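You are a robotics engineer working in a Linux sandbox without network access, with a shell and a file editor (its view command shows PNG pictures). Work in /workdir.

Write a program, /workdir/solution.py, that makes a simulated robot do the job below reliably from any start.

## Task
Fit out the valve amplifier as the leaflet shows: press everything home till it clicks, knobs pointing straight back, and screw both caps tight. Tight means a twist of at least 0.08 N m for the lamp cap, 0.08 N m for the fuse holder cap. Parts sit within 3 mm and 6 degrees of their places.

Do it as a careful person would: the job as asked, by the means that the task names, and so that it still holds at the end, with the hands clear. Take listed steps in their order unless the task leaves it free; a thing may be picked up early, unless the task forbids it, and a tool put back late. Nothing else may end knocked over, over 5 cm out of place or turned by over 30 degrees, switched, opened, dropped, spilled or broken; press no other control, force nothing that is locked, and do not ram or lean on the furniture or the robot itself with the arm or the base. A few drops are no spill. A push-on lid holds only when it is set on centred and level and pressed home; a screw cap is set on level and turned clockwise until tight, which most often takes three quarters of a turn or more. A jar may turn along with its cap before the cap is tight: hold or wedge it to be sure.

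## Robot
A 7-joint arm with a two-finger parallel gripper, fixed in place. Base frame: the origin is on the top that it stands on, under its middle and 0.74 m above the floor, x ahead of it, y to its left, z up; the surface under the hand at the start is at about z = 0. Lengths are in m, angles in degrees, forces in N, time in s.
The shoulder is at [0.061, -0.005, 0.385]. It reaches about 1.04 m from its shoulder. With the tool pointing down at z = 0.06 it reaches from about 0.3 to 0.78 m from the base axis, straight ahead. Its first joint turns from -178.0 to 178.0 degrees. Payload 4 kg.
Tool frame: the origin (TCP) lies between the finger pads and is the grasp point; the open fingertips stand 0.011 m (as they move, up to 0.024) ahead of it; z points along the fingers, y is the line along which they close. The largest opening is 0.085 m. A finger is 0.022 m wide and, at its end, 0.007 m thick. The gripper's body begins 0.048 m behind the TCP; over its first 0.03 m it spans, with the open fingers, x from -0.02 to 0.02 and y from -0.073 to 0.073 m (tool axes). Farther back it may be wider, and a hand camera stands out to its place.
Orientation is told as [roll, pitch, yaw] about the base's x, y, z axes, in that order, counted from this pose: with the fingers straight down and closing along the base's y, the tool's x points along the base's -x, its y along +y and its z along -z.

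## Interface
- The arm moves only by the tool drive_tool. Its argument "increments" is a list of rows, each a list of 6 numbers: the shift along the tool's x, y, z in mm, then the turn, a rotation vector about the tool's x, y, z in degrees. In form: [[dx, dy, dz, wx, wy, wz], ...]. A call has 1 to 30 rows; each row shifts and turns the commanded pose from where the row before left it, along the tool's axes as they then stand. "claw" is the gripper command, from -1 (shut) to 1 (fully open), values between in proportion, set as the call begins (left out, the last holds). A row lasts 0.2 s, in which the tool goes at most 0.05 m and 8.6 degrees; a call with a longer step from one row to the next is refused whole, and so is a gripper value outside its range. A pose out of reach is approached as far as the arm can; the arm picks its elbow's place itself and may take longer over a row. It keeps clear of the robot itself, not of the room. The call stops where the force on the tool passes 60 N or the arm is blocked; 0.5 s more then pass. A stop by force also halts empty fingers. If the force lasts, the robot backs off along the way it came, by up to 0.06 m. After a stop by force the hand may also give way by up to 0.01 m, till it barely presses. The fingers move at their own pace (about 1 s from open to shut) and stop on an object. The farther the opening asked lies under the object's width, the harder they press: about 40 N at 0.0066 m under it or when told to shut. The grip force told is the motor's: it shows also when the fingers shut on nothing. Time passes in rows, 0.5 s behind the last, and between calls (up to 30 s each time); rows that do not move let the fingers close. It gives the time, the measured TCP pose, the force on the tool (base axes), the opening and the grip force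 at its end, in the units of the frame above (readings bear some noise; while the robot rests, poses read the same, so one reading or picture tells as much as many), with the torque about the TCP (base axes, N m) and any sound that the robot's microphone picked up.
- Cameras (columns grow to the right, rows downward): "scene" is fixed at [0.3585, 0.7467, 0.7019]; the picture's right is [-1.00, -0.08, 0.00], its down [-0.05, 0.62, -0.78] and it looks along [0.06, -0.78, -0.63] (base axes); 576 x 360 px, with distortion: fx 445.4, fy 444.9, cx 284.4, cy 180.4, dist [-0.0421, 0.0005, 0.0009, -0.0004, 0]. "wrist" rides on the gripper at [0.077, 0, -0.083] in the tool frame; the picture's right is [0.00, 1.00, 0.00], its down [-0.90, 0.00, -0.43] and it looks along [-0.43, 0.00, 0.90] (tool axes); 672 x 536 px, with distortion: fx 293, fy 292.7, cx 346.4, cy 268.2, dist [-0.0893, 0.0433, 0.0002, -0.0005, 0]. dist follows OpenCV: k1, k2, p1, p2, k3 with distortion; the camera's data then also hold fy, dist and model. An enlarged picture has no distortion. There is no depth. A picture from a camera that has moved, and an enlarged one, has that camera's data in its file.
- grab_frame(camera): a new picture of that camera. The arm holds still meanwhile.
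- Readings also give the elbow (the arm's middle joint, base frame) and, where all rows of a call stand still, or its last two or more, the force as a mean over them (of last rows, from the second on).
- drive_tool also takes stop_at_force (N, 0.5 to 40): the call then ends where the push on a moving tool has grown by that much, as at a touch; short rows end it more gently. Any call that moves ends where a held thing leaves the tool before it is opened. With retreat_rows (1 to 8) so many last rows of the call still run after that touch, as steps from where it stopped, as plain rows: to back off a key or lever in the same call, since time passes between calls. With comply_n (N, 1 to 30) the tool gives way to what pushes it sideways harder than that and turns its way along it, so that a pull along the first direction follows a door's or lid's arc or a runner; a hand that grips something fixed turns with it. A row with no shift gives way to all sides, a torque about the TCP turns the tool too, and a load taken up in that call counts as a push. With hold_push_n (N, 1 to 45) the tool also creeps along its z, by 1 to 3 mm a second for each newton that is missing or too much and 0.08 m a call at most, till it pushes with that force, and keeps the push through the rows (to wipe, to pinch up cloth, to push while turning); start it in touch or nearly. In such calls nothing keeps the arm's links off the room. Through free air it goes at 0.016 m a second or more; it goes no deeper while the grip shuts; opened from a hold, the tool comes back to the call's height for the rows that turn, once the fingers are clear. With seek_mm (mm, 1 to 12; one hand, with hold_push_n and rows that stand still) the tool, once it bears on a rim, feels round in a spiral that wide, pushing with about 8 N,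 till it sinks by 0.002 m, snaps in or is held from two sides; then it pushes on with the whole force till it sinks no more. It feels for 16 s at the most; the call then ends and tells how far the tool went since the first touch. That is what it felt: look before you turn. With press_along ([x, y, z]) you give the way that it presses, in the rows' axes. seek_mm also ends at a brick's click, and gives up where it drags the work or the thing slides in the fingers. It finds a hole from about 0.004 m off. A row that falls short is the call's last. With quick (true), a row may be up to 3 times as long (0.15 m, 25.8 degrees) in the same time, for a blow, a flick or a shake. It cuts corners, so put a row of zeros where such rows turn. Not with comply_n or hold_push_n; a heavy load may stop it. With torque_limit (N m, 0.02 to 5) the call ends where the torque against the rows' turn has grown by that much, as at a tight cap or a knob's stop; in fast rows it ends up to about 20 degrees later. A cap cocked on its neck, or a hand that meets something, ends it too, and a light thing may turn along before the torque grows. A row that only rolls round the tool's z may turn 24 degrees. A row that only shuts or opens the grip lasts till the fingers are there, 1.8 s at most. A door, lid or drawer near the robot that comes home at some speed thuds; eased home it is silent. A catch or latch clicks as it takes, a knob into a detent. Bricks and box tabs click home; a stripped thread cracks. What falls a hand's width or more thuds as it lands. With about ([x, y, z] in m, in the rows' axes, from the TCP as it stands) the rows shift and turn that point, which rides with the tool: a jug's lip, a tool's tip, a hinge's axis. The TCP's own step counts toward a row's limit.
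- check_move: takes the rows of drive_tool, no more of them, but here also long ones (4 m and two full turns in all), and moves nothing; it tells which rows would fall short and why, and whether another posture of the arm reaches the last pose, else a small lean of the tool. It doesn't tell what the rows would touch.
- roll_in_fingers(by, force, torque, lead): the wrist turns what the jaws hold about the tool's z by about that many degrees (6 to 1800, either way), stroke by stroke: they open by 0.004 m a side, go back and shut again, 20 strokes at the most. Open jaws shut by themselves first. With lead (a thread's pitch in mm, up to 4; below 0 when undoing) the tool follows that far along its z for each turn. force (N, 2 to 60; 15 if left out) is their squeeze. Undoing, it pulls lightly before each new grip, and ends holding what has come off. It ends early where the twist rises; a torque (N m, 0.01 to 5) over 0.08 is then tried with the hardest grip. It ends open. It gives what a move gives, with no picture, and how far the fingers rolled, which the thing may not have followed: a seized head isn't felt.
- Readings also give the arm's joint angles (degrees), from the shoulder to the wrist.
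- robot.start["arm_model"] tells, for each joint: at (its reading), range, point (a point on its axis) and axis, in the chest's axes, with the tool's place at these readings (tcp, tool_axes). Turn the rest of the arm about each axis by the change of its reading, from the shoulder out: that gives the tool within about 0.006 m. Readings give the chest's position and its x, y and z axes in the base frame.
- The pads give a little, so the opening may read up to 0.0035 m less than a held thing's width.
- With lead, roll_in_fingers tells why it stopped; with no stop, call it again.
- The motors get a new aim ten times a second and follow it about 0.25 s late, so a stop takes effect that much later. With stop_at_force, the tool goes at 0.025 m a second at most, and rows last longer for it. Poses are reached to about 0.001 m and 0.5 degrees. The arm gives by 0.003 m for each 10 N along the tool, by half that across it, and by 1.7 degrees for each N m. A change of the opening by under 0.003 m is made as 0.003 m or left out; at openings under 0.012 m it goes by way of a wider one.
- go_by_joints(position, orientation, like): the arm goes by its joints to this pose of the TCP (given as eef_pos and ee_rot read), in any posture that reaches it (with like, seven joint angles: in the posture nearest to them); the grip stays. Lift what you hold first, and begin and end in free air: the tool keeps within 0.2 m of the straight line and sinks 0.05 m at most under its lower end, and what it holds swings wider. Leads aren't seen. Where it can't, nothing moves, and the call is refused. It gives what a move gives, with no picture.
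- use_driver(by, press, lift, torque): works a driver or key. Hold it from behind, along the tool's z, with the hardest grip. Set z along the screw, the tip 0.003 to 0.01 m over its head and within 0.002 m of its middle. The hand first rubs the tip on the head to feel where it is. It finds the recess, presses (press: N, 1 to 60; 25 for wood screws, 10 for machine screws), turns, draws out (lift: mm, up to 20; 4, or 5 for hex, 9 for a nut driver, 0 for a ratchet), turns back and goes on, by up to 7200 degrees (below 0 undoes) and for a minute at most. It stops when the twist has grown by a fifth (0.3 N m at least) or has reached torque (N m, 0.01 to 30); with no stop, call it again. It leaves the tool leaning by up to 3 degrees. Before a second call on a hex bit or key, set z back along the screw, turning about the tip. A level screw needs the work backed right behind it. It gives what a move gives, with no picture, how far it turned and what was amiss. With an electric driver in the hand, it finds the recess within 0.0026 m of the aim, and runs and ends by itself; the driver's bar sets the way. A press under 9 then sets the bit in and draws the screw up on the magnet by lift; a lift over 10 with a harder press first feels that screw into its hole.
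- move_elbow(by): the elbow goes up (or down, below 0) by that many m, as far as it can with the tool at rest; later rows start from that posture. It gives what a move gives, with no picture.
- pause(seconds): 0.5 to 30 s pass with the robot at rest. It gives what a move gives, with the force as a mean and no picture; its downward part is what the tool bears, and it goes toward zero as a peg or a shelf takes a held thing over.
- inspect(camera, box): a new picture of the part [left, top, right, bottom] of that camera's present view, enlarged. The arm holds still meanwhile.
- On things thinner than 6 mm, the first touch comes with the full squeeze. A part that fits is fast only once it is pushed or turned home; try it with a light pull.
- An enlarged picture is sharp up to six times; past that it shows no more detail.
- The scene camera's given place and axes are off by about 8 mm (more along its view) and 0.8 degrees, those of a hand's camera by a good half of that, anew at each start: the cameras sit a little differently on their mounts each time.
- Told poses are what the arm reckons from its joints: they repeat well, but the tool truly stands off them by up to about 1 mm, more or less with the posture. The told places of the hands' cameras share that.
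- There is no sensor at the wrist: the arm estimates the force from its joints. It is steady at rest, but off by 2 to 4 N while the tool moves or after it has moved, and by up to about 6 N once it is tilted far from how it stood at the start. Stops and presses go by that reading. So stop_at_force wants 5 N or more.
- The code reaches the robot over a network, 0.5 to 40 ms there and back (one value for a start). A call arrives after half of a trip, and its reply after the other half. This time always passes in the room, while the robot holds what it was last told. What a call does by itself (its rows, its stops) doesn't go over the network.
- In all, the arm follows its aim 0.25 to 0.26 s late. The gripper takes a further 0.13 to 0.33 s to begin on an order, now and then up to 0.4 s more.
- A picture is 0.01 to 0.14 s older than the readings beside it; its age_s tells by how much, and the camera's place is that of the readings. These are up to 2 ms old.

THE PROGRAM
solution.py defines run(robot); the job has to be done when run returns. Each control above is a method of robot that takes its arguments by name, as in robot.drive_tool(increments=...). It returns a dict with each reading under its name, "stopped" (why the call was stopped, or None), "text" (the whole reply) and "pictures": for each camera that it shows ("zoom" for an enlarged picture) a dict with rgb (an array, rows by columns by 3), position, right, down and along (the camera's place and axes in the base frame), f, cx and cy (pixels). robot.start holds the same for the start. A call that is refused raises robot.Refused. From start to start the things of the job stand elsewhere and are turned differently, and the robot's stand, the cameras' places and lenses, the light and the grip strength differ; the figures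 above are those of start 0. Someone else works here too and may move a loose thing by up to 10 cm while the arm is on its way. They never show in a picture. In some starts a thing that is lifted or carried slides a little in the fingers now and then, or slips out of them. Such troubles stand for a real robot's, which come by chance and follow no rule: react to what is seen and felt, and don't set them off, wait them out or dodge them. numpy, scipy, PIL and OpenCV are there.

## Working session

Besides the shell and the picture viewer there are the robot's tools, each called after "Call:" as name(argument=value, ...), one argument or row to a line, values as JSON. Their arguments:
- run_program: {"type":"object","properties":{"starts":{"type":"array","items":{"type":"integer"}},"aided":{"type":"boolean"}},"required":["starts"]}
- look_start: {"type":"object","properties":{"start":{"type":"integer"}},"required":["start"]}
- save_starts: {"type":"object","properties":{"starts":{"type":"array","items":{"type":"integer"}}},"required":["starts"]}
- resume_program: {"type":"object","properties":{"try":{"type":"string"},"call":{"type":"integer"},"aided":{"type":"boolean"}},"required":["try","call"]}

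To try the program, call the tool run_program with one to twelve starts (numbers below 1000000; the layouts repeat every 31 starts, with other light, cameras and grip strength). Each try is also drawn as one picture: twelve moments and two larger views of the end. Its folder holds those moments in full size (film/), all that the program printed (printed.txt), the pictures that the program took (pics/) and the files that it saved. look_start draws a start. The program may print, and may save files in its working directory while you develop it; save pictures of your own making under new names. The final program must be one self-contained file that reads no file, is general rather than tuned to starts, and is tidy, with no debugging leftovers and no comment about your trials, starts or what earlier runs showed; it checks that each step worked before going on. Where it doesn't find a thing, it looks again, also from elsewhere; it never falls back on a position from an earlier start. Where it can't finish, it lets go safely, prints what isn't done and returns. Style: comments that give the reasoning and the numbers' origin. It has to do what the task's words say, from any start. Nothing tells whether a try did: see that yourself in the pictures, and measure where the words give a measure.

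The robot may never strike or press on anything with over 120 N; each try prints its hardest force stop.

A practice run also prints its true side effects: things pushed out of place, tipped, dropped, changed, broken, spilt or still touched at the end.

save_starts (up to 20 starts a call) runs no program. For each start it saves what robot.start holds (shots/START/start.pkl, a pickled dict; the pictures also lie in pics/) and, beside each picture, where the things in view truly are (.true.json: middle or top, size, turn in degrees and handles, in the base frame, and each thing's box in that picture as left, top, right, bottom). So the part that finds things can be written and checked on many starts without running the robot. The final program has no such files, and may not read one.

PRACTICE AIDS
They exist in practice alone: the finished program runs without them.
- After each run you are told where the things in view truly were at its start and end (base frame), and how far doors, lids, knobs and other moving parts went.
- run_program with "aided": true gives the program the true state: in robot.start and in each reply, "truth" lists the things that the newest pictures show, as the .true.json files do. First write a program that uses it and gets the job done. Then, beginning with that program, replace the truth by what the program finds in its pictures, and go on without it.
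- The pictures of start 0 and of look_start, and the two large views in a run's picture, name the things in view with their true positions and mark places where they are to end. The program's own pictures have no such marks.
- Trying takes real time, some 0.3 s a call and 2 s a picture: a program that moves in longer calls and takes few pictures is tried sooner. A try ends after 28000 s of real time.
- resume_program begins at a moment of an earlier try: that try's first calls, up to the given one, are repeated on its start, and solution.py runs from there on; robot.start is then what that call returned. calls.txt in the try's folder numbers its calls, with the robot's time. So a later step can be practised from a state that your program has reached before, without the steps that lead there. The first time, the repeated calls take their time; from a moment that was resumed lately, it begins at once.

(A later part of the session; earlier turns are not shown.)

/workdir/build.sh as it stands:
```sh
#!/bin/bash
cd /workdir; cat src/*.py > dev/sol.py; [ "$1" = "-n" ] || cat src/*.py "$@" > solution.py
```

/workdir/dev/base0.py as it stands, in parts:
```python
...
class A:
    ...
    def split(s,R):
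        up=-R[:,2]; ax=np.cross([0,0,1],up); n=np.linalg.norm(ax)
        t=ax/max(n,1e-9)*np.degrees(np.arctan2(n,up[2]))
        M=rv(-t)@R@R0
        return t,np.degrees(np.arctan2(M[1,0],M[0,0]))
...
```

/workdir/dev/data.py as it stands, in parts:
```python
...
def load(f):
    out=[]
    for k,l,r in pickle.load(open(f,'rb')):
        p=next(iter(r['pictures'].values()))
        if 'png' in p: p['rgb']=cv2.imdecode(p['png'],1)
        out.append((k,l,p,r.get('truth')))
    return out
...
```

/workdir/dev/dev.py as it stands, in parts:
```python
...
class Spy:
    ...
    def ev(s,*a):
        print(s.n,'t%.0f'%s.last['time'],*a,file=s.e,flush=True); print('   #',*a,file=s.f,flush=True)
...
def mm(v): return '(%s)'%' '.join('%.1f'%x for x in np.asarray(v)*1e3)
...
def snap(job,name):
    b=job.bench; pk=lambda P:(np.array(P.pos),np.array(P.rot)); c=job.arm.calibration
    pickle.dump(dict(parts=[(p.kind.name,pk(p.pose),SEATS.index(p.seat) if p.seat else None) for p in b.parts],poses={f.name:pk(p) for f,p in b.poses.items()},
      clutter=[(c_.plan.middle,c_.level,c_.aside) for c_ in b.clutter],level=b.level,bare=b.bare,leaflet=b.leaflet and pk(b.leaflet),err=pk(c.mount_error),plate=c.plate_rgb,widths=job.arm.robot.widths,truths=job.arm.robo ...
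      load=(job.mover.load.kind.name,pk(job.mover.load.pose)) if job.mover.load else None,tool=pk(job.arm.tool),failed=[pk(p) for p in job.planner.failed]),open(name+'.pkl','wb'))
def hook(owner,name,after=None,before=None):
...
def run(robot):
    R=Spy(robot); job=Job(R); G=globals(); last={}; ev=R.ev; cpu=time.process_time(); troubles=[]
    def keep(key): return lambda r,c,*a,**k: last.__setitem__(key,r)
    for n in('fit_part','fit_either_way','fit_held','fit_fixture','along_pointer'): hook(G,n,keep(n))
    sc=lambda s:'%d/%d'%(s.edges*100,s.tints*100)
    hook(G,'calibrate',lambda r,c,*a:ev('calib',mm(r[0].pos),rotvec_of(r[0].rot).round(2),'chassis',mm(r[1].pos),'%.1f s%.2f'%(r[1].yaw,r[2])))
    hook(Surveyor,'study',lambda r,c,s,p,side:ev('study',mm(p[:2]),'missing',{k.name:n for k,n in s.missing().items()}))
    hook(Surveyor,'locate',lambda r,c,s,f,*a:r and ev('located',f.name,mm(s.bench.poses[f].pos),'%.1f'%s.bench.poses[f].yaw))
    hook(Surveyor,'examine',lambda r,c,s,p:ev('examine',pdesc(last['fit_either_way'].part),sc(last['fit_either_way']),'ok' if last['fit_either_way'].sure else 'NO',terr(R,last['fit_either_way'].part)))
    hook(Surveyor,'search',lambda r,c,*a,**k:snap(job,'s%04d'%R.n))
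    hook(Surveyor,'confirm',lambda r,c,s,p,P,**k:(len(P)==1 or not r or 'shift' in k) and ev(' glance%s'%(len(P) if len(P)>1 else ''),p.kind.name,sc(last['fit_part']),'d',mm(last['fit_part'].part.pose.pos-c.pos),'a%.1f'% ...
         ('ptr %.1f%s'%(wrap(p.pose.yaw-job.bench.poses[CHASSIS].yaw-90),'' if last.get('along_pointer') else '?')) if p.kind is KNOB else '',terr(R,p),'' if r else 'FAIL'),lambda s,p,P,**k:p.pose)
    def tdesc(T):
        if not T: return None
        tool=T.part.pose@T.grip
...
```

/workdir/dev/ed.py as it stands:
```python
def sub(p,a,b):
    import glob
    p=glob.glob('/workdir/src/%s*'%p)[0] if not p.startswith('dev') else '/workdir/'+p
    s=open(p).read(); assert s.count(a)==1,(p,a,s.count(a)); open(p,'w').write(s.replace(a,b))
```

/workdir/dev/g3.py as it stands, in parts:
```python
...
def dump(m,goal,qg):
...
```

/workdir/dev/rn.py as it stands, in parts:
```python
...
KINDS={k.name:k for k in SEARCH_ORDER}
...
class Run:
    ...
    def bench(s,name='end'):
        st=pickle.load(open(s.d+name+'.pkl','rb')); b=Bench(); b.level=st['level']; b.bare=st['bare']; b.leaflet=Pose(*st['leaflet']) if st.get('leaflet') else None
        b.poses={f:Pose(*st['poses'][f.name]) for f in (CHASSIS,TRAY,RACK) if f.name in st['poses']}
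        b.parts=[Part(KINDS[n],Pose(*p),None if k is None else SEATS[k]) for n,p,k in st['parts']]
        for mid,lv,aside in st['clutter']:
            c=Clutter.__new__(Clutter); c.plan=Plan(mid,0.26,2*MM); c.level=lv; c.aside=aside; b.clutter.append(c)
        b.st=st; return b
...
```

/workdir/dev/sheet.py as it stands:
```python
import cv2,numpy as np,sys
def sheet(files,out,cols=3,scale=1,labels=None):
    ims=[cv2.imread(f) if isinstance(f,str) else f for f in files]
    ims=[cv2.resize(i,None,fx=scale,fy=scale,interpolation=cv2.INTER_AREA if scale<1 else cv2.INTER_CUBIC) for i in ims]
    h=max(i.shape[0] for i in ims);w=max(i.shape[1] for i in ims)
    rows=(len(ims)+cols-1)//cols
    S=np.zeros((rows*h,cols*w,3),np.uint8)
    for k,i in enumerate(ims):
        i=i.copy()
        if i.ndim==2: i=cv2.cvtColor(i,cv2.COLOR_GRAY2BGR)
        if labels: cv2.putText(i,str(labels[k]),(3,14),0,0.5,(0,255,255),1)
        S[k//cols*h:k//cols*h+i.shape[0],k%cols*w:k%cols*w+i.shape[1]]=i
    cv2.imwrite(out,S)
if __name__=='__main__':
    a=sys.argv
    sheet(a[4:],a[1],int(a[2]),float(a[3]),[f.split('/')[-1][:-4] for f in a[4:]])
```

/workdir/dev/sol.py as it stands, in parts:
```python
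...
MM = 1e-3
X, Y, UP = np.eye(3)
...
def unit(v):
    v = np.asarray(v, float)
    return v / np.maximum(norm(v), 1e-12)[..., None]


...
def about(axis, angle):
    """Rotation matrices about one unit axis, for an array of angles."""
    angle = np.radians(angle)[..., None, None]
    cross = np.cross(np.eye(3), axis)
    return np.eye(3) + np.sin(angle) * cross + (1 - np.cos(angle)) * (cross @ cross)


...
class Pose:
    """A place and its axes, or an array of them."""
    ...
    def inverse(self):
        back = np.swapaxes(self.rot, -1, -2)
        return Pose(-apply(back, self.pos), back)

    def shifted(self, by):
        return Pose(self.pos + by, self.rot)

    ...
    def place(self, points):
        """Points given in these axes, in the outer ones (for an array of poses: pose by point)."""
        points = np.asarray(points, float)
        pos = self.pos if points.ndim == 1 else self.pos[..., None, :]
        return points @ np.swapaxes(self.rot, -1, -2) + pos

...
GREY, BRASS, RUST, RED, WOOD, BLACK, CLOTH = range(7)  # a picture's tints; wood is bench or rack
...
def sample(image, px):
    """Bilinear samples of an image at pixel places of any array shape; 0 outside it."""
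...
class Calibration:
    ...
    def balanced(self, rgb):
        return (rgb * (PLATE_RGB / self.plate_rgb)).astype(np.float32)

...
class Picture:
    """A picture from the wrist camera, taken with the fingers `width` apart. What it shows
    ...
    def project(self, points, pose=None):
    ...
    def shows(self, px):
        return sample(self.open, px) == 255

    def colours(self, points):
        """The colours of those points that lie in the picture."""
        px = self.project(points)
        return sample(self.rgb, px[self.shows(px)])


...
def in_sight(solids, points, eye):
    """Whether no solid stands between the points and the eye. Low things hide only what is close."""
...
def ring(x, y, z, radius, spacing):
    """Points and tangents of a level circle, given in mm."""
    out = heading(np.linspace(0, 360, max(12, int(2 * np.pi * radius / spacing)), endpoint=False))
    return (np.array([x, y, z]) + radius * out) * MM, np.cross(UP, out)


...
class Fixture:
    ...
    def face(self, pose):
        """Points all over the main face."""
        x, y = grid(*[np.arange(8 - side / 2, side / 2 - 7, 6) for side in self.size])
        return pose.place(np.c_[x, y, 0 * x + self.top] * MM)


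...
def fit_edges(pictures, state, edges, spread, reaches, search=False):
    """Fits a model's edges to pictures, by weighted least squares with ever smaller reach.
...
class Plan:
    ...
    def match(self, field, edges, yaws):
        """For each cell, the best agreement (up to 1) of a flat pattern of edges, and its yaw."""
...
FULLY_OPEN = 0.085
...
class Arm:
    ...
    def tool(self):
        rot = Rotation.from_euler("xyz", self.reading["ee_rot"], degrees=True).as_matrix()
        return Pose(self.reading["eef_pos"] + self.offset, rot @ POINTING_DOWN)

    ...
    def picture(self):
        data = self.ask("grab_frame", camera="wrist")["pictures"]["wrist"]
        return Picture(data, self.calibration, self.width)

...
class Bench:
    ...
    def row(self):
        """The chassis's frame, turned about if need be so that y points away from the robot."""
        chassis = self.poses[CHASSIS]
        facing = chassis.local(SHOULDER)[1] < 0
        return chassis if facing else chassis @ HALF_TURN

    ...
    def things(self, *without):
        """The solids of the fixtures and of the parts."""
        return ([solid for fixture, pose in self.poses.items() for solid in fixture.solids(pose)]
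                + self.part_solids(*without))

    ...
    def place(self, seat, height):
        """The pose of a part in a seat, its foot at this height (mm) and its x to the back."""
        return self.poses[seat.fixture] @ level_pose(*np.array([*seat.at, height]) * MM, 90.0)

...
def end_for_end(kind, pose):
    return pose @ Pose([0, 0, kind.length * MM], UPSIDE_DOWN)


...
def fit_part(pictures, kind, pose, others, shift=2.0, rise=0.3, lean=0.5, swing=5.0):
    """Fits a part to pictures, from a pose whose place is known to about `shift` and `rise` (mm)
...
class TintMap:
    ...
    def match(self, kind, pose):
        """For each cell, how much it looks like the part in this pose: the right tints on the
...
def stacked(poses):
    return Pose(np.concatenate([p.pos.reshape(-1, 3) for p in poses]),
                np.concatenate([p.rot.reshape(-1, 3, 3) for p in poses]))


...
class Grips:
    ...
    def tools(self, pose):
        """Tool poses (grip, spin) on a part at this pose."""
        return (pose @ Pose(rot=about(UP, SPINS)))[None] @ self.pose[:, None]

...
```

```bash
cd /workdir/dev; python3 - <<'E'
from ed import sub
sub('25','''# The wrist camera as it is told, in the tool's frame (columns: right, down, along).
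CAMERA_MOUNT = Pose([0.077, 0, -0.083], about(Y, -25.47) @ about(UP, 90))

''','')
sub('25','''@dataclass
class Calibration:
''','''def told_pose(data):
    """A camera's pose as its picture's data tell it. Its axes are right, down and along."""
    axes = np.stack([data["right"], data["down"], data["along"]], -1)
    return Pose(data["position"], Rotation.from_matrix(axes).as_matrix())


@dataclass
class Calibration:
    mount: Pose                                      # the told camera pose in the tool's frame
''')
sub('25','''        axes = np.stack([data["right"], data["down"], data["along"]], -1)
        self.told = Pose(data["position"], Rotation.from_matrix(axes).as_matrix())
        self.tool = self.told @ CAMERA_MOUNT.inverse()
''','''        self.told = told_pose(data)
        self.tool = self.told @ calibration.mount.inverse()
''')
sub('50','''        self.calibration = Calibration()
        self.offset = np.zeros(3)
        self.offset = (Picture(robot.start["pictures"]["wrist"], self.calibration, FULLY_OPEN).tool.pos
                       - self.tool.pos)
        self.lens = robot.start["pictures"]["wrist"]
        self.clicks = 0
''','''        self.lens = robot.start["pictures"]["wrist"]
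        self.offset = np.zeros(3)
        self.calibration = Calibration(self.tool.inverse() @ told_pose(self.lens))
        self.clicks = 0
''')
sub('50','''    def is_at(self, pose):''','''    @property
    def eye(self):
        return (self.tool @ self.calibration.mount @ self.calibration.mount_error).pos

    def align(self, tools, cameras):
        """Tells the readings' offset from the camera's mount, which alone turns with the tool.
        It takes the told poses of both, with the tool turned and leaning different ways."""
        rows = np.vstack([np.c_[np.eye(3), rot] for rot in tools.rot])
        offset, mount = np.linalg.lstsq(rows, (cameras.pos - tools.pos).ravel(), rcond=None)[0].reshape(2, 3)
        self.offset = self.offset + offset
        self.calibration.mount = Pose(mount, Rotation.from_matrix((tools.inverse() @ cameras).rot).mean().as_matrix())

    def is_at(self, pose):''')
sub('50','(tool @ CAMERA_MOUNT @ self.calibration.mount_error)','(tool @ self.calibration.mount @ self.calibration.mount_error)')
sub('50','camera = self.tool @ CAMERA_MOUNT','camera = self.tool @ self.calibration.mount')
sub('60','camera @ CAMERA_MOUNT.inverse()','camera @ self.arm.calibration.mount.inverse()')
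sub('70','(self.arm.tool @ CAMERA_MOUNT).pos','self.arm.eye')
sub('70','''        bench, row, pictures = self.bench, self.bench.row(), []
''','''        bench, row, pictures, tools = self.bench, self.bench.row(), [], []
''')
sub('70','''                pictures.append(self.arm.picture())
        if len(pictures) < 4:
''','''                pictures.append(self.arm.picture())
                tools.append(self.arm.tool)
        if len(pictures) < 4:
''')
sub('70','''        self.arm.calibration.mount_error = mount_error
''','''        self.arm.align(stacked(tools), stacked([picture.told for picture in pictures]))
        self.arm.calibration.mount_error = mount_error
''')
sub('40','(0, -5, 5, -10, 10, -15, 15)','range(-20, 21, 5)')
E
grep -n "pixels(" ../src/*.py; sed -i 's/s.cal=Calibration(Pose(\*s.st\[.err.\]),s.st\[.plate.\])/s.cal=Calibration(Pose(*s.st["mount"]) if "mount" in s.st else CAMERA_MOUNT,Pose(*s.st["err"]),s.st["plate"])/; s/^KINDS=/CAMERA_MOUNT = Pose([0.077, 0, -0.083], about(Y, -25.47) @ about(UP, 90))\nKINDS=/' rn.py; sed -i 's/err=pk(c.mount_error),/err=pk(c.mount_error),mount=pk(c.mount),/' dev.py; python3 - <<'E'
s=open('dev.py').read()
s=s.replace("    hook(Surveyor,'study'","    hook(Arm,'align',lambda r,c,s,*a:ev('align',mm(s.offset),mm(s.calibration.mount.pos)))\n    hook(Surveyor,'study'",1)
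open('dev.py','w').write(s)
E
cd ..; ./build.sh -n; for s in 64 69 90; do echo "== $s"; grep -B9 -A5 TROUBLE runs/029_start$s/ev.txt | cut -c1-130; done
```

```text
../src/50_arm.py:105:    def pixels(self, points, tool):
../src/50_arm.py:116:        xy = (self.pixels(rim, self.tool) - middle) / self.lens["f"]
== 64
245 t355  held 82/32 d (-1.8 -0.9 0.4) a2.9  TAKEN 
246 t355  refit s0.86 (-1.0 0.3 0.0) 0.15
250 t359  held 80/34 d (1.0 -0.4 -0.4) a2.0  TAKEN 
250 t359  inserted foot (1.2 -0.7 58.9) clicks 0
253 t362  glance fuse 89/75 d (0.1 0.0 -0.9) a1.2 z51.0   
253 t362 == seat 7 bulb
253 t362 PLAN bulb (197 -206 12) LY-29/88 c11.3 DRAG (45.0 0.0 0.0) tilt15 cpu2
259 t376  glance bulb 21/0 d (1.1 0.8 -0.0) a0.2 z12.0   FAIL
271 t401  glance3 bulb 22/0 d (-6.0 2.5 1.3) a3.5 z12.0   FAIL
271 t401 TROUBLE the bulb is not where it should be
291 t429 study (198.0 -206.4) missing {'bulb': 1}
306 t460 examine bulb (177 -250 4) LY-25/88 84/79 ok 
306 t460 PLAN bulb (177 -250 4) LY-25/88 c8.3 a90 h17 tilt2 -> lay cpu3
311 t471  glance bulb 82/85 d (0.0 0.7 -0.0) a0.2 z4.1   
317 t479  sound dz-0.4 tool-1.6
--
676 t1059  glance shield 77/66 d (-0.8 0.0 -0.1) a0.3 z7.3   
680 t1065  grip w28.8/29.0 f42 off (-0.1 -0.5 -0.1)
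686 t1077  held 83/47 d (-0.9 -0.9 -0.2) a0.2  TAKEN 
687 t1077  refit s0.72 (-0.4 0.5 0.0) -0.07
692 t1086  inserted foot (-0.0 -0.4 52.0) clicks 1
694 t1089 == seat 15 shield
694 t1089 PLAN shield (351 -21 22) LY172/90 c5.0 a105 h28 tilt15 -> lay cpu2
698 t1096  glance shield 20/0 d (-2.8 2.6 0.0) a8.7 z22.3   FAIL
712 t1124  glance3 shield 21/7 d (2.9 7.8 1.4) a3.9 z22.3   FAIL
712 t1124 TROUBLE the shield is not where it should be
730 t1143 study (351.8 -21.4) missing {'shield': 1}
739 t1156 examine shield (354 7 13) LY2/90 81/79 ok 
739 t1156 PLAN shield (354 7 13) LY2/90 c7.8 END a90 h31 tilt30 -> lay cpu2
744 t1171  glance shield 87/45 d (0.1 0.1 -0.2) a0.1 z13.6   
747 t1174  sound dz0.0 tool0.8
--
757 t1190 PLAN shield (450 -89 13) LY-60/90 c2.2 a37 h32 tilt53 -> seat cpu0
763 t1206  glance shield 73/85 d (0.2 -0.4 -0.1) a0.1 z13.4   
766 t1210  sound dz0.0 tool-1.0
767 t1211  grip w27.9/29.0 f42 off (-0.8 0.4 0.1)
771 t1220  held 84/83 d (-0.4 -0.3 -0.8) a0.1  TAKEN 
772 t1220  refit s0.71 (-0.3 0.6 -0.0) -0.01
778 t1242  held 85/87 d (-0.2 0.5 0.1) a0.5  TAKEN 
784 t1264  held 82/86 d (-0.2 -0.2 -0.0) a0.1  TAKEN 
790 t1285  held 84/88 d (-0.3 0.4 0.0) a0.2  TAKEN 
790 t1285 TROUBLE the shield does not go in
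791 t1285  held 85/87 d (-0.1 0.0 -0.1) a0.0  TAKEN 
794 t1288  held 83/83 d (2.3 -1.7 1.1) a5.0  TAKEN 
795 t1288  refit s0.68 (0.4 -0.4 -0.0) 0.01
801 t1309  held 84/80 d (-0.1 -0.1 -1.0) a0.3  TAKEN 
807 t1331  held 82/82 d (-0.1 -0.0 0.2) a0.1  TAKEN 
813 t1352  held 81/83 d (0.2 -0.0 0.0) a0.1  TAKEN 
813 t1352 TROUBLE the shield does not go in
814 t1352  held 81/82 d (0.1 -0.0 -0.1) a0.0  TAKEN 
817 t1362  held 83/94 d (-1.1 0.1 0.4) a0.0  TAKEN 
822 t1368  glance shield 41/58 d (-0.5 -0.8 -0.0) a0.3 z14.7   FAIL
833 t1382  glance3 shield 72/77 d (6.1 2.3 -1.2) a0.4 z13.4   
846 t1403 examine shield (486 -28 13) LY121/90 79/76 ok 
== 69
556 t871  glance preamp valve 66/71 d (-0.3 -0.0 0.0) a0.0 z12.3   
560 t876  grip w20.8/21.0 f50 off (0.4 0.4 -0.4)
565 t885  held 60/91 d (-0.4 -0.7 1.0) a1.5  TAKEN 
566 t885  refit s0.69 (-0.1 -0.4 0.0) 0.04
572 t892  inserted foot (-0.0 0.1 53.4) clicks 1
574 t895 == seat 12 preamp valve
574 t895 PLAN preamp valve (191 599 10) LY-112/91 c6.3 a37 h41 tilt54 -> seat cpu2
578 t903  glance preamp valve 62/84 d (0.1 -0.1 -0.0) a0.5 z11.2   
581 t906  sound dz0.0 tool-0.1
584 t910 TROUBLE the fingers did not get hold of the preamp valve
603 t929  glance4 preamp valve 22/67 d (-1.7 2.5 0.7) a3.0 z11.2   FAIL
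603 t929 study (191.2 599.1) missing {'preamp valve': 1}
613 t947 examine preamp valve (193 610 10) LY-109/91 63/80 ok 
613 t947 PLAN preamp valve (193 610 10) LY-109/91 c7.4 a37 h38 tilt55 -> seat cpu2
617 t960  glance preamp valve 63/84 d (0.1 0.0 -0.0) a0.1 z10.8   
== 90
242 t364  grip w6.1/6.0 f46 off (-0.0 -0.1 -0.3)
245 t369  held 83/55 d (-1.7 -0.5 0.0) a2.6  TAKEN 
246 t369  refit s0.83 (0.1 -0.1 -0.0) -0.00
250 t373  held 77/63 d (-0.4 0.3 -0.3) a0.5  TAKEN 
250 t373  inserted foot (-0.2 0.3 56.9) clicks 0
253 t375  glance fuse 89/73 d (-0.4 0.2 -0.8) a1.0 z50.6   
253 t375 == seat 7 bulb
253 t375 PLAN bulb (296 -230 4) LY-179/87 c15.4 END a90 h14 tilt3 -> lay cpu3
258 t387  glance bulb 90/91 d (-0.0 0.4 -0.0) a0.1 z4.2   
262 t392 TROUBLE the fingers met something
280 t412 study (297.0 -225.8) missing {}
280 t412 PLAN bulb (296 -230 4) LY-179/89 c16.6 END a90 h14 tilt15 -> lay cpu3
285 t425  glance bulb 75/72 d (0.1 0.0 -0.0) a0.6 z4.6   
293 t434  sound dz-0.0 tool-1.1
294 t436  grip w27.5/27.6 f45 off (-0.3 -0.2 0.7)
302 t451  glance bulb 27/0 d (-1.8 -1.1 0.0) a0.1 z2.4   FAIL
314 t469  glance3 bulb 25/0 d (-1.8 -3.4 -0.8) a2.2 z2.4   FAIL
314 t469 TROUBLE the bulb is not where it should be
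332 t489 study (450.7 -150.3) missing {'bulb': 1}
341 t504 examine bulb (440 -156 4) LY-58/88 92/80 ok 
341 t504 PLAN bulb (440 -156 4) LY-58/88 c6.0 a30 h14 tilt58 -> seat cpu1
345 t513  glance bulb 94/86 d (-0.9 0.1 -0.0) a0.1 z3.8   
350 t520  sound dz0.2 tool-1.3
```

```bash
cd /workdir; sed -n '/^768 /,/^803 /p' runs/029_start64/log.txt | cut -c1-210; sed -n '/^846 /,/^900 /p' runs/029_start64/ev.txt | cut -c1-130 | head -20; python3 dev/rn.py 3 0.7 29:64 771 772 778 784 794 795
```

```text
768 drive incre=5 t 1212.4 [459.9, -107.2, 47.9] [0, 53, -60] F [3.6, 1.0, 0.2] Tz 0.32 w 27.9 42 q [-40, 80, -19, 62, -6, 87, 152]  
769 drive incre=28 t 1218.9 [281.9, 245.0, 258.1] [0, -37, 167] F [2.8, -0.1, 0.6] Tz 0.01 w 27.9 43 q [35, 34, 13, 103, -28, 78, -21]  
770 drive incre=3 t 1220.1 [283.0, 246.7, 173.5] [0, -37, 167] F [3.9, 0.1, 0.0] Tz 0.19 w 27.9 43 q [35, 44, 12, 106, -32, 67, -14]  
771 inspect
   #  held 84/83 d (-0.4 -0.3 -0.8) a0.1  TAKEN 
772 grab_frame
   #  refit s0.71 (-0.3 0.6 -0.0) -0.01
773 drive incre=2 t 1221.2 [283.6, 247.5, 168.4] [0, -37, 167] F [4.2, 0.4, 0.5] Tz 0.23 w 27.9 42 q [34, 44, 12, 106, -32, 66, -14]  
774 drive incre=2 t 1222.3 [283.1, 246.5, 163.8] [0, -37, 167] F [4.0, 1.1, -0.1] Tz 0.21 w 27.9 43 q [34, 45, 12, 106, -32, 66, -14]  
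775 drive incre=17 stop_=7.0 t 1223.8 [283.0, 246.5, 158.0] [0, -37, 167] F [2.5, 0.0, 0.9] Tz -0.11 w 27.9 43 q [34, 46, 11, 106, -33, 65, -13]  stopped in row 5: the force on the tool changed by as much as wa
776 drive incre=2 hold_=10 seek_=3 t 1240.9 [284.4, 246.7, 157.7] [0, -37, 167] F [0.9, 0.3, 8.5] Tz 0.01 w 27.9 43 q [33, 46, 10, 105, -32, 66, -14]  
777 drive incre=3 t 1242.0 [285.0, 245.7, 169.7] [0, -37, 167] F [2.3, 0.3, -0.6] Tz -0.11 w 27.9 43 q [34, 44, 11, 105, -31, 66, -15]  
778 inspect
   #  held 85/87 d (-0.2 0.5 0.1) a0.5  TAKEN 
779 drive incre=1 t 1242.9 [284.4, 246.3, 168.0] [0, -38, 168] F [2.5, 1.2, 1.1] Tz 0.11 w 27.9 42 q [33, 45, 10, 105, -31, 67, -15]  
780 drive incre=2 t 1243.8 [284.2, 246.7, 163.4] [0, -37, 167] F [2.6, -0.5, 0.7] Tz -0.04 w 27.9 43 q [33, 45, 10, 105, -32, 66, -15]  
781 drive incre=17 stop_=7.0 t 1245.3 [283.7, 246.5, 157.8] [0, -37, 167] F [3.3, -0.4, -0.2] Tz -0.07 w 27.9 43 q [33, 46, 10, 105, -32, 65, -15]  stopped in row 5: the force on the tool changed by as much as 
782 drive incre=2 hold_=10 seek_=3 t 1262.4 [284.6, 245.0, 158.0] [0, -38, 169] F [1.6, 2.0, 6.8] Tz -0.04 w 27.9 43 q [32, 46, 9, 105, -30, 66, -14]  
783 drive incre=3 t 1263.5 [285.5, 244.0, 169.7] [0, -37, 168] F [2.0, 1.1, -0.4] Tz 0.07 w 27.9 43 q [32, 44, 9, 105, -30, 66, -16]  
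784 inspect
   #  held 82/86 d (-0.2 -0.2 -0.0) a0.1  TAKEN 
785 drive incre=1 t 1264.3 [283.2, 246.8, 168.1] [0, -37, 167] F [2.9, 0.5, 0.6] Tz 0.08 w 27.9 43 q [32, 44, 9, 105, -31, 66, -16]  
786 drive incre=2 t 1265.3 [284.9, 246.0, 164.0] [0, -38, 167] F [4.1, 1.3, 0.6] Tz 0.19 w 27.9 43 q [32, 45, 9, 105, -31, 66, -15]  
787 drive incre=17 stop_=7.0 t 1266.7 [284.5, 246.6, 158.3] [0, -38, 167] F [3.1, 0.8, -1.0] Tz 0.04 w 27.9 43 q [32, 46, 8, 105, -31, 65, -15]  stopped in row 5: the force on the tool changed by as much as was
788 drive incre=2 hold_=10 seek_=3 t 1283.8 [284.0, 245.1, 157.6] [0, -38, 167] F [1.7, 2.5, 7.2] Tz 0.16 w 27.9 43 q [31, 46, 7, 106, -31, 64, -15]  
789 drive incre=3 t 1285.0 [283.4, 243.5, 169.5] [0, -37, 167] F [3.0, 1.7, 0.4] Tz 0.12 w 27.9 43 q [31, 44, 8, 106, -30, 66, -16]  
790 inspect
   #  held 84/88 d (-0.3 0.4 0.0) a0.2  TAKEN 
   # TROUBLE the shield does not go in
791 inspect
   #  held 85/87 d (-0.1 0.0 -0.1) a0.0  TAKEN 
792 drive incre=4 t 1286.6 [284.0, 242.5, 199.6] [0, -37, 152] F [3.3, 1.3, 0.1] Tz 0.17 w 27.9 42 q [28, 38, 9, 112, -36, 64, -21]  
793 drive incre=1 t 1287.5 [281.5, 242.4, 174.2] [0, -37, 152] F [2.5, 0.2, 0.0] Tz 0.15 w 27.9 43 q [27, 41, 8, 113, -38, 60, -18]  
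794 inspect
   #  held 83/83 d (2.3 -1.7 1.1) a5.0  TAKEN 
795 grab_frame
   #  refit s0.68 (0.4 -0.4 -0.0) 0.01
796 drive incre=3 t 1288.8 [285.6, 242.3, 166.0] [0, -42, 152] F [2.8, -0.1, -0.3] Tz 0.15 w 27.9 43 q [24, 46, 8, 109, -38, 65, -16]  
797 drive incre=2 t 1289.8 [284.2, 241.2, 161.6] [-1, -42, 152] F [3.1, 1.0, -0.1] Tz 0.22 w 27.9 43 q [24, 46, 7, 110, -39, 63, -15]  
798 drive incre=17 stop_=7.0 t 1291.0 [284.6, 241.6, 157.6] [0, -42, 152] F [4.5, 0.9, 0.7] Tz 0.36 w 27.9 42 q [24, 46, 7, 110, -39, 63, -15]  stopped in row 3: the force on the tool changed by as much as was 
799 drive incre=2 hold_=10 seek_=3 t 1308.1 [284.3, 243.4, 157.0] [0, -42, 154] F [2.7, 0.4, 8.8] Tz 0.22 w 27.9 43 q [24, 47, 6, 109, -38, 63, -16]  
800 drive incre=3 t 1309.2 [284.3, 243.6, 167.3] [0, -42, 153] F [2.1, 1.2, 0.1] Tz 0.1 w 27.9 43 q [24, 45, 6, 110, -38, 64, -17]  
801 inspect
   #  held 84/80 d (-0.1 -0.1 -1.0) a0.3  TAKEN 
802 drive incre=1 t 1310.1 [284.4, 241.4, 166.8] [-1, -43, 153] F [3.2, 1.9, -0.4] Tz 0.37 w 27.9 43 q [23, 46, 6, 110, -38, 64, -16]  
803 drive incre=2 t 1311.0 [284.8, 241.7, 162.3] [0, -43, 152] F [2.7, 1.8, 0.5] Tz 0.28 w 27.9 44 q [23, 46, 6, 109, -38, 64, -16]  
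846 t1403 examine shield (486 -28 13) LY121/90 79/76 ok 
846 t1403 PLAN shield (486 -28 13) LY121/90 c5.7 a68 h32 tilt26 -> seat cpu0
850 t1412  glance shield 71/83 d (-0.3 0.4 -0.0) a0.3 z13.6   
856 t1421  sound dz-0.6 tool-1.8
857 t1422  grip w28.8/29.0 f42 off (-0.5 0.4 1.4)
862 t1434  held 85/61 d (0.2 -0.0 -0.0) a0.1  TAKEN 
863 t1434  refit s0.61 (0.2 0.0 -0.0) -0.01
869 t1444  inserted foot (1.6 -0.4 50.1) clicks 1
871 t1446 == seat 16 power valve
871 t1446 PLAN power valve (301 521 49) up0 c0.2 a0 h40 tilt0 -> seat cpu0
875 t1453  glance power valve 79/84 d (0.0 0.7 0.0) a0.1 z8.7   
879 t1459  grip w28.4/28.0 f42 off (-0.6 0.0 0.2)
883 t1465  held 72/87 d (-0.3 0.1 0.3) a0.0  TAKEN 
884 t1465  refit s0.64 (-0.5 -0.1 0.0) 0.01
890 t1472  inserted foot (0.4 0.4 53.4) clicks 1
892 t1475 == seat 17 power valve
892 t1475 PLAN power valve (301 581 49) up0 c0.2 a8 h41 tilt8 -> seat cpu0
895 t1480  glance power valve 79/84 d (0.4 -0.1 -0.0) a0.1 z8.5   
899 t1486  grip w28.4/28.0 f43 off (0.4 0.2 -0.5)
903 t1492  held 73/87 d (0.2 -0.0 0.7) a0.2  TAKEN 
```

View /workdir/view/a.png

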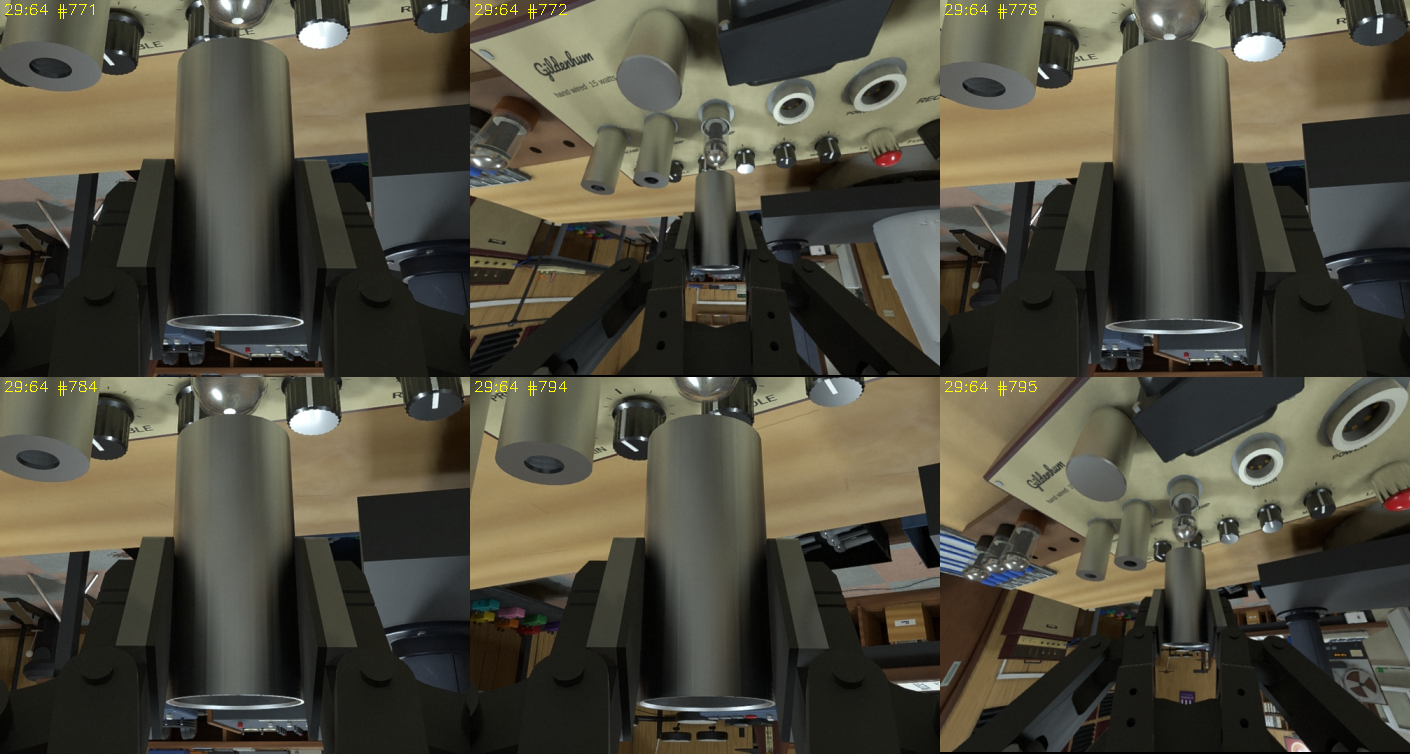

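```bash
cd /workdir; sed -n '1,120p' src/57*; python3 dev/rn.py 4 0.5 29:64 732 733 735 736 737 739 744 763; grep -n "inspect" runs/029_start64/log.txt | awk -F: '{split($2,a," "); if(a[1]>729&&a[1]<745) print a[1]}'
```

```text
# --------------------------------------------------------------------------------------
# Finding parts
# --------------------------------------------------------------------------------------

UPSIDE_DOWN = about(Y, 180.0)


def end_for_end(kind, pose):
    return pose @ Pose([0, 0, kind.length * MM], UPSIDE_DOWN)


def part_edges(kind, others):
    """The `edges` function of fit_edges for a part. What known things hide is worked out once.
    A picture in which the cloth hides most of the part is of no use."""
    in_view = {}

    def edges(picture, pose):
        if picture not in in_view:
            points, tangents = kind.edges(pose.local(picture.pose.pos))
            shown = in_sight([kind.opaque(pose)] + others, pose.place(points), picture.pose.pos)
            in_view[picture] = points[shown], tangents[shown]
        points, tangents = in_view[picture]
        bare = ~picture.veiled(pose.place(points))
        bare &= bare.sum() > 0.4 * len(bare)
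        return points[bare], tangents[bare]
    return edges


def tint_share(pictures, kind, pose, others):
    """How far the faces that the pictures show have the kind's colours (0 to 1). Shiny faces
    mirror the bench where they are seen at a slant, so those count for little."""
    points, normals, bands = (column[::5] for column in kind.skin)
    points, normals, bands = pose.place(points), normals @ pose.rot.T, bands[:, 0]
    found, total = np.zeros((2, len(kind.bands)))
    for picture in pictures:
        px, facing = picture.project(points), dot(normals, unit(picture.pose.pos - points))
        use = np.flatnonzero((facing > 0.2) & (bands >= 0) & picture.shows(px) & ~picture.veiled(points))
        if len(use):
            use = use[in_sight([kind.shape(pose)] + others, points[use], picture.pose.pos)]
            tints = sample(picture.tints, px[use]) / 255
            for band, (tint, _, _) in enumerate(kind.bands):
                weight = facing[use] ** 3 * (bands[use] == band)
                found[band] += weight @ tints[:, tint]
                total[band] += weight.sum()
    weight = np.sqrt(total)
    return float(np.sqrt(found / np.maximum(total, 1e-9)) @ weight / max(weight.sum(), 1e-9)) ** 2


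@dataclass
class Sighting:
    part: Part
    edges: float  # the share of its edges that the pictures show
    tints: float  # the share of its faces that have the right colour

    @property
    def score(self):
        return self.edges * self.tints

    @property
    def certainty(self):
        """Edges count for more than colours, since a shield may mirror its colour away."""
        return self.edges * max(self.tints, 0) ** 0.25

    @property
    def sure(self):
        """Whether a part is where it was expected. Fits to empty sockets reach about 0.35."""
        return self.certainty > 0.42


def fit_part(pictures, kind, pose, others, shift=2.0, rise=0.3, lean=0.5, swing=5.0):
    """Fits a part to pictures, from a pose whose place is known to about `shift` and `rise` (mm)
    and whose slope and yaw are known to about `lean` and `swing`."""
    part = Part(kind, pose)
    across = unit(np.cross(UP, pose.axis)) if part.lying else X
    axes = np.array([across * lean, UP * swing if part.lying else Y * lean])

    def moved(x):
        return pose.turned(turn(x[3:] @ axes), part.middle).shifted(x[:3] * MM)

    x, support = fit_edges(pictures, lambda x, picture: (moved(x), picture.pose), part_edges(kind, others),
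                           [shift, shift, rise, 1, 1], (3 * shift, 1, 0.6, 0.6), search=True)
    return Sighting(Part(kind, moved(x)), support, tint_share(pictures, kind, moved(x), others))


def fit_either_way(pictures, kind, pose, bench, others, thorough=False):
    """Fits a part from a rough pose, with either end as its top. If thorough, one that lies is also
    tried slid along its axis, where a fit is most easily caught, and propped up on something (mm)."""
    fits, starts = [], [(0, 0), (-4, 0), (4, 0), (0, 5), (0, 11)]
    for (slide, lift), way in itertools.product(starts if thorough and Part(kind, pose).lying else starts[:1],
                                                (pose, end_for_end(kind, pose))):
        way = way.shifted((slide * pose.axis + lift * UP) * MM)
        rough = fit_part(pictures, kind, way, [], shift=2.5, rise=1 + lift / 5, lean=3 + lift / 2, swing=8).part
        if rough.lying:
            way = rough.pose if lift else bench.lay_down(kind, rough.middle, bearing(rough.pose.axis))
            fits.append(fit_part(pictures, kind, way, others, shift=1, rise=0.7, lean=3, swing=3))
            fits[-1].edges -= 0.03 * bool(lift)  # the plainer account wins a tie
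        else:
            fits.append(fit_part(pictures, kind, way, others))
    return max(fits, key=lambda fit: fit.score)


def hole_shown(pictures, kind, pose, others):
    """Above 0 if the end that should have the hole looks so, below 0 if it is plain black."""
    radius, height = kind.hole
    rim, tangents = ring(0, 0, height, radius, kind.spacing / 2)
    face = pose.place(ring(0, 0, height, (radius + kind.radius) / 2, kind.spacing / 2)[0])
    outward, evidence = pose.axis * (1 if height else -1), 0.0
    for picture in pictures:
        facing, px = unit(picture.pose.pos - face.mean(0)) @ outward, picture.project(face)
        shown = in_sight(others, face, picture.pose.pos) & picture.shows(px)
        if facing > 0.2 and shown.mean() > 0.4:
            black = sample(picture.tints, px[shown])[:, BLACK].mean() / 255
            support = fit_edges([picture], lambda x, picture: (pose.shifted(x * MM), picture.pose),
                                lambda *_: (rim, tangents), [1, 1, 1], (3, 0.6, 0.6), search=True)[1]
            evidence += facing * shown.mean() * (0.35 - black * (1 - support))
    return evidence


def fit_held(picture, load, grip_height, others):
    """Fits a part to a picture of it in the hand. Between the pads it can only slide, mostly
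730
733
736
739
744
```

View /workdir/view/a.png

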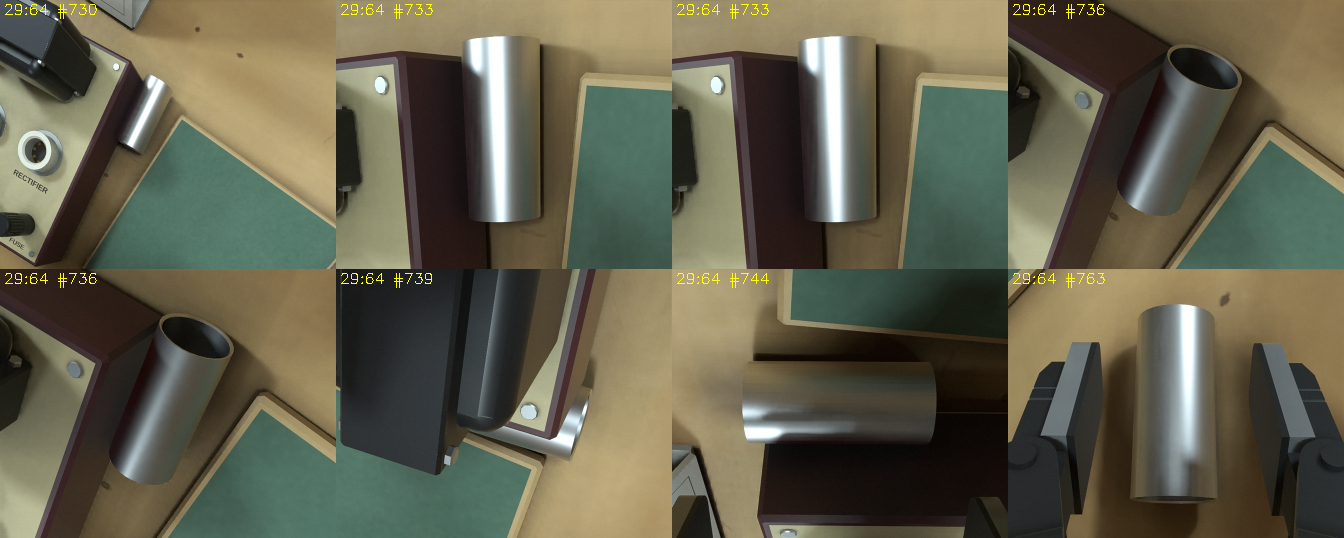

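```bash
cd /workdir/dev; cat > h5.py <<'E'
# features of the end test for all examined shields / fuse caps
from rn import *
import re
out=[]
for d in sorted(glob.glob('../runs/02[4-9]_start*')):
    r='%d:%s'%(int(d.split('/')[-1][:3]),d.split('start')[1])
    try: R=Run(r)
    except Exception as e: continue
    ev=open(R.d+'ev.txt').read().split('\n'); prev=0; b=R.bench('end'); b.parts=[]; cnt=0
    for l in ev:
        m=re.match(r'(\d+) \S+ examine (shield|fuse cap) \((\S+) (\S+) (\S+)\) (LY(\S+)/(\S+)|up\S+) \S+ ok',l)
        if m and cnt<6:
            cnt+=1; n=int(m[1]); kind=KINDS[m[2]]; mid=np.array([float(m[i])+.5*np.sign(float(m[i])) for i in(3,4,5)])*MM
            rot=about(UP,float(m[7]))@about(Y,float(m[8])) if m[7] else np.eye(3)
            pose=Pose(mid,rot)@Pose([0,0,-kind.length/2*MM]); P=[R.pic(k) for k in sorted(R.files) if prev<k<=n][-4:]
            if not P: continue
            S=fit_part(P,kind,pose,b.things(),shift=1,rise=0.7,lean=2,swing=2)
            for way,ps in ((1,S.part.pose),(-1,end_for_end(kind,S.part.pose))):
                radius,height=kind.hole; rim,tg=ring(0,0,height,radius,kind.spacing/2); face=ps.place(ring(0,0,height,(radius+kind.radius)/2,kind.spacing/2)[0]); inner=ps.place(ring(0,0,height,radius*0.6,kind.spacing/3)[0]); near=ps.place(ring(0,0,height,radius*1.3,kind.spacing/3)[0])
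                ow=ps.axis*(1 if height else -1)
                for pic in P:
                    facing,px=unit(pic.pose.pos-face.mean(0))@ow,pic.project(face); shown=in_sight(b.things(),face,pic.pose.pos)&pic.shows(px)
                    if facing>0.2 and shown.mean()>0.4:
                        black=sample(pic.tints,px[shown])[:,BLACK].mean()/255
                        sup=fit_edges([pic],lambda x,p:(ps.shifted(x*MM),p.pose),lambda *_:(rim,tg),[1,1,1],(3,0.6,0.6),search=True)[1]
                        g=lambda pts:float(np.median(pic.calibration.balanced(pic.colours(pts))[:,1])) if len(pic.colours(pts)) else np.nan
                        out.append((r,n,kind.name,way,facing,shown.mean(),black,sup,g(face),g(inner),g(near)))
        if l and l.split()[0].isdigit(): prev=int(l.split()[0])
pickle.dump(out,open('ends.pkl','wb'))
E
time python3 h5.py; python3 - <<'E'
import pickle,numpy as np,cv2
o=pickle.load(open('/workdir/dev/ends.pkl','rb')); print(len(o))
im=np.full((500,1500,3),255,np.uint8)
for r,n,k,way,f,sh,bl,sup,a,b,c in o:
    col=((0,0,255) if way<0 else (255,0,0)) if k=='shield' else ((0,160,255) if way<0 else (0,160,0))
    for j,(x,y) in enumerate(((bl,sup),(np.log((c+5)/(b+5))/4+.4,sup),(a/255,f))):
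        if np.isfinite(x): cv2.circle(im,(int(j*500+20+x*460),int(480-y*460)),4,col,1)
cv2.imwrite('/workdir/view/b.png',im)
print([x for x in o if x[0]=='29:64' and x[1]==739])
E
```

```text
166
[('29:64', 739, 'shield', 1, np.float64(0.44719210945785587), np.float64(1.0), np.float64(0.6120320855614974), 0.2608396992334264, 23.032258987426758, 20.838708877563477, 23.032258987426758)]
real	0m25.527s
user	0m23.721s
sys	0m1.011s
```

View /workdir/view/b.png

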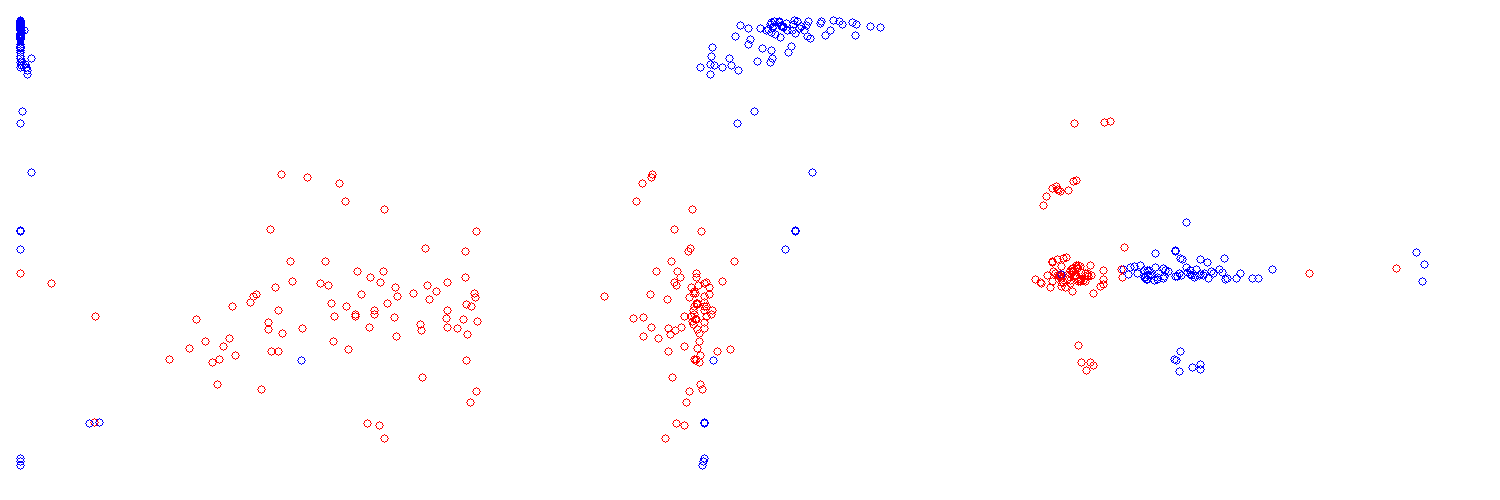

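```bash
cd /workdir/dev; python3 - <<'E'
import pickle,numpy as np,collections
o=pickle.load(open('ends.pkl','rb'))
for x in o:
    if (x[3]>0 and x[7]<0.65) or (x[3]<0 and x[6]<0.2): print(x[:4],np.round(x[4:],2))
old=collections.defaultdict(float); new=collections.defaultdict(float)
for r,n,k,way,f,sh,bl,sup,a,b,c in o:
    old[r,n]+=way*f*sh*(0.35-bl*(1-sup)); new[r,n]+=way*f*sh*(sup-0.5-bl)
print(sorted((round(v,2),k) for k,v in old.items())[:8]); print(sorted((round(v,2),k) for k,v in new.items())[:8])
E
```

```text
('24:7', 97, 'shield', 1) [ 0.48  0.55  0.    0.54 90.35 38.04 90.35]
('24:7', 649, 'shield', -1) [ 0.51  1.    0.16  0.12 57.66 68.95 68.95]
('26:18', 69, 'shield', 1) [6.1000e-01 1.0000e+00 1.5000e-01 1.2000e-01 2.9092e+02 2.9211e+02
 2.9211e+02]
('26:7', 97, 'shield', 1) [ 0.48  0.55  0.    0.54 89.16 38.04 90.35]
('28:35', 4442, 'shield', -1) [  0.45   1.     0.     0.45 160.56 170.   159.61]
('28:44', 1972, 'shield', 1) [4.9000e-01 1.0000e+00 0.0000e+00 5.0000e-02 2.1964e+02 2.2212e+02
 2.2212e+02]
('28:44', 2078, 'shield', 1) [4.3000e-01 1.0000e+00 0.0000e+00 3.0000e-02 2.2336e+02 2.2956e+02
 2.2584e+02]
('28:44', 2928, 'shield', 1) [4.7000e-01 1.0000e+00 0.0000e+00 4.0000e-02 2.2398e+02 2.2832e+02
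 2.2708e+02]
('28:44', 3586, 'shield', -1) [4.6000e-01 1.0000e+00 1.6000e-01 3.6000e-01 2.0847e+02 2.0474e+02
 2.0847e+02]
('28:49', 67, 'shield', 1) [6.0000e-01 1.0000e+00 1.7000e-01 1.2000e-01 2.7353e+02 2.7353e+02
 2.7353e+02]
('28:49', 79, 'shield', -1) [ 0.43  1.    0.07  0.43 11.44 13.08 13.08]
('29:64', 739, 'shield', 1) [ 0.45  1.    0.61  0.26 23.03 20.84 23.03]
('29:69', 93, 'shield', 1) [ 0.44  0.55  0.    0.5  89.64 41.21 88.61]
[(np.float64(-0.16), ('28:35', 4442)), (np.float64(-0.11), ('28:44', 3586)), (np.float64(-0.05), ('29:64', 739)), (np.float64(-0.01), ('26:12', 79)), (np.float64(0.02), ('24:7', 97)), (np.float64(0.02), ('28:49', 79)), (np.float64(0.03), ('26:7', 82)), (np.float64(0.03), ('26:7', 97))]
[(np.float64(-0.38), ('29:64', 739)), (np.float64(-0.22), ('28:44', 1972)), (np.float64(-0.21), ('28:44', 2928)), (np.float64(-0.2), ('28:44', 2078)), (np.float64(-0.19), ('28:49', 67)), (np.float64(-0.17), ('26:18', 69)), (np.float64(0.02), ('28:35', 4442)), (np.float64(0.14), ('28:44', 3586))]
```

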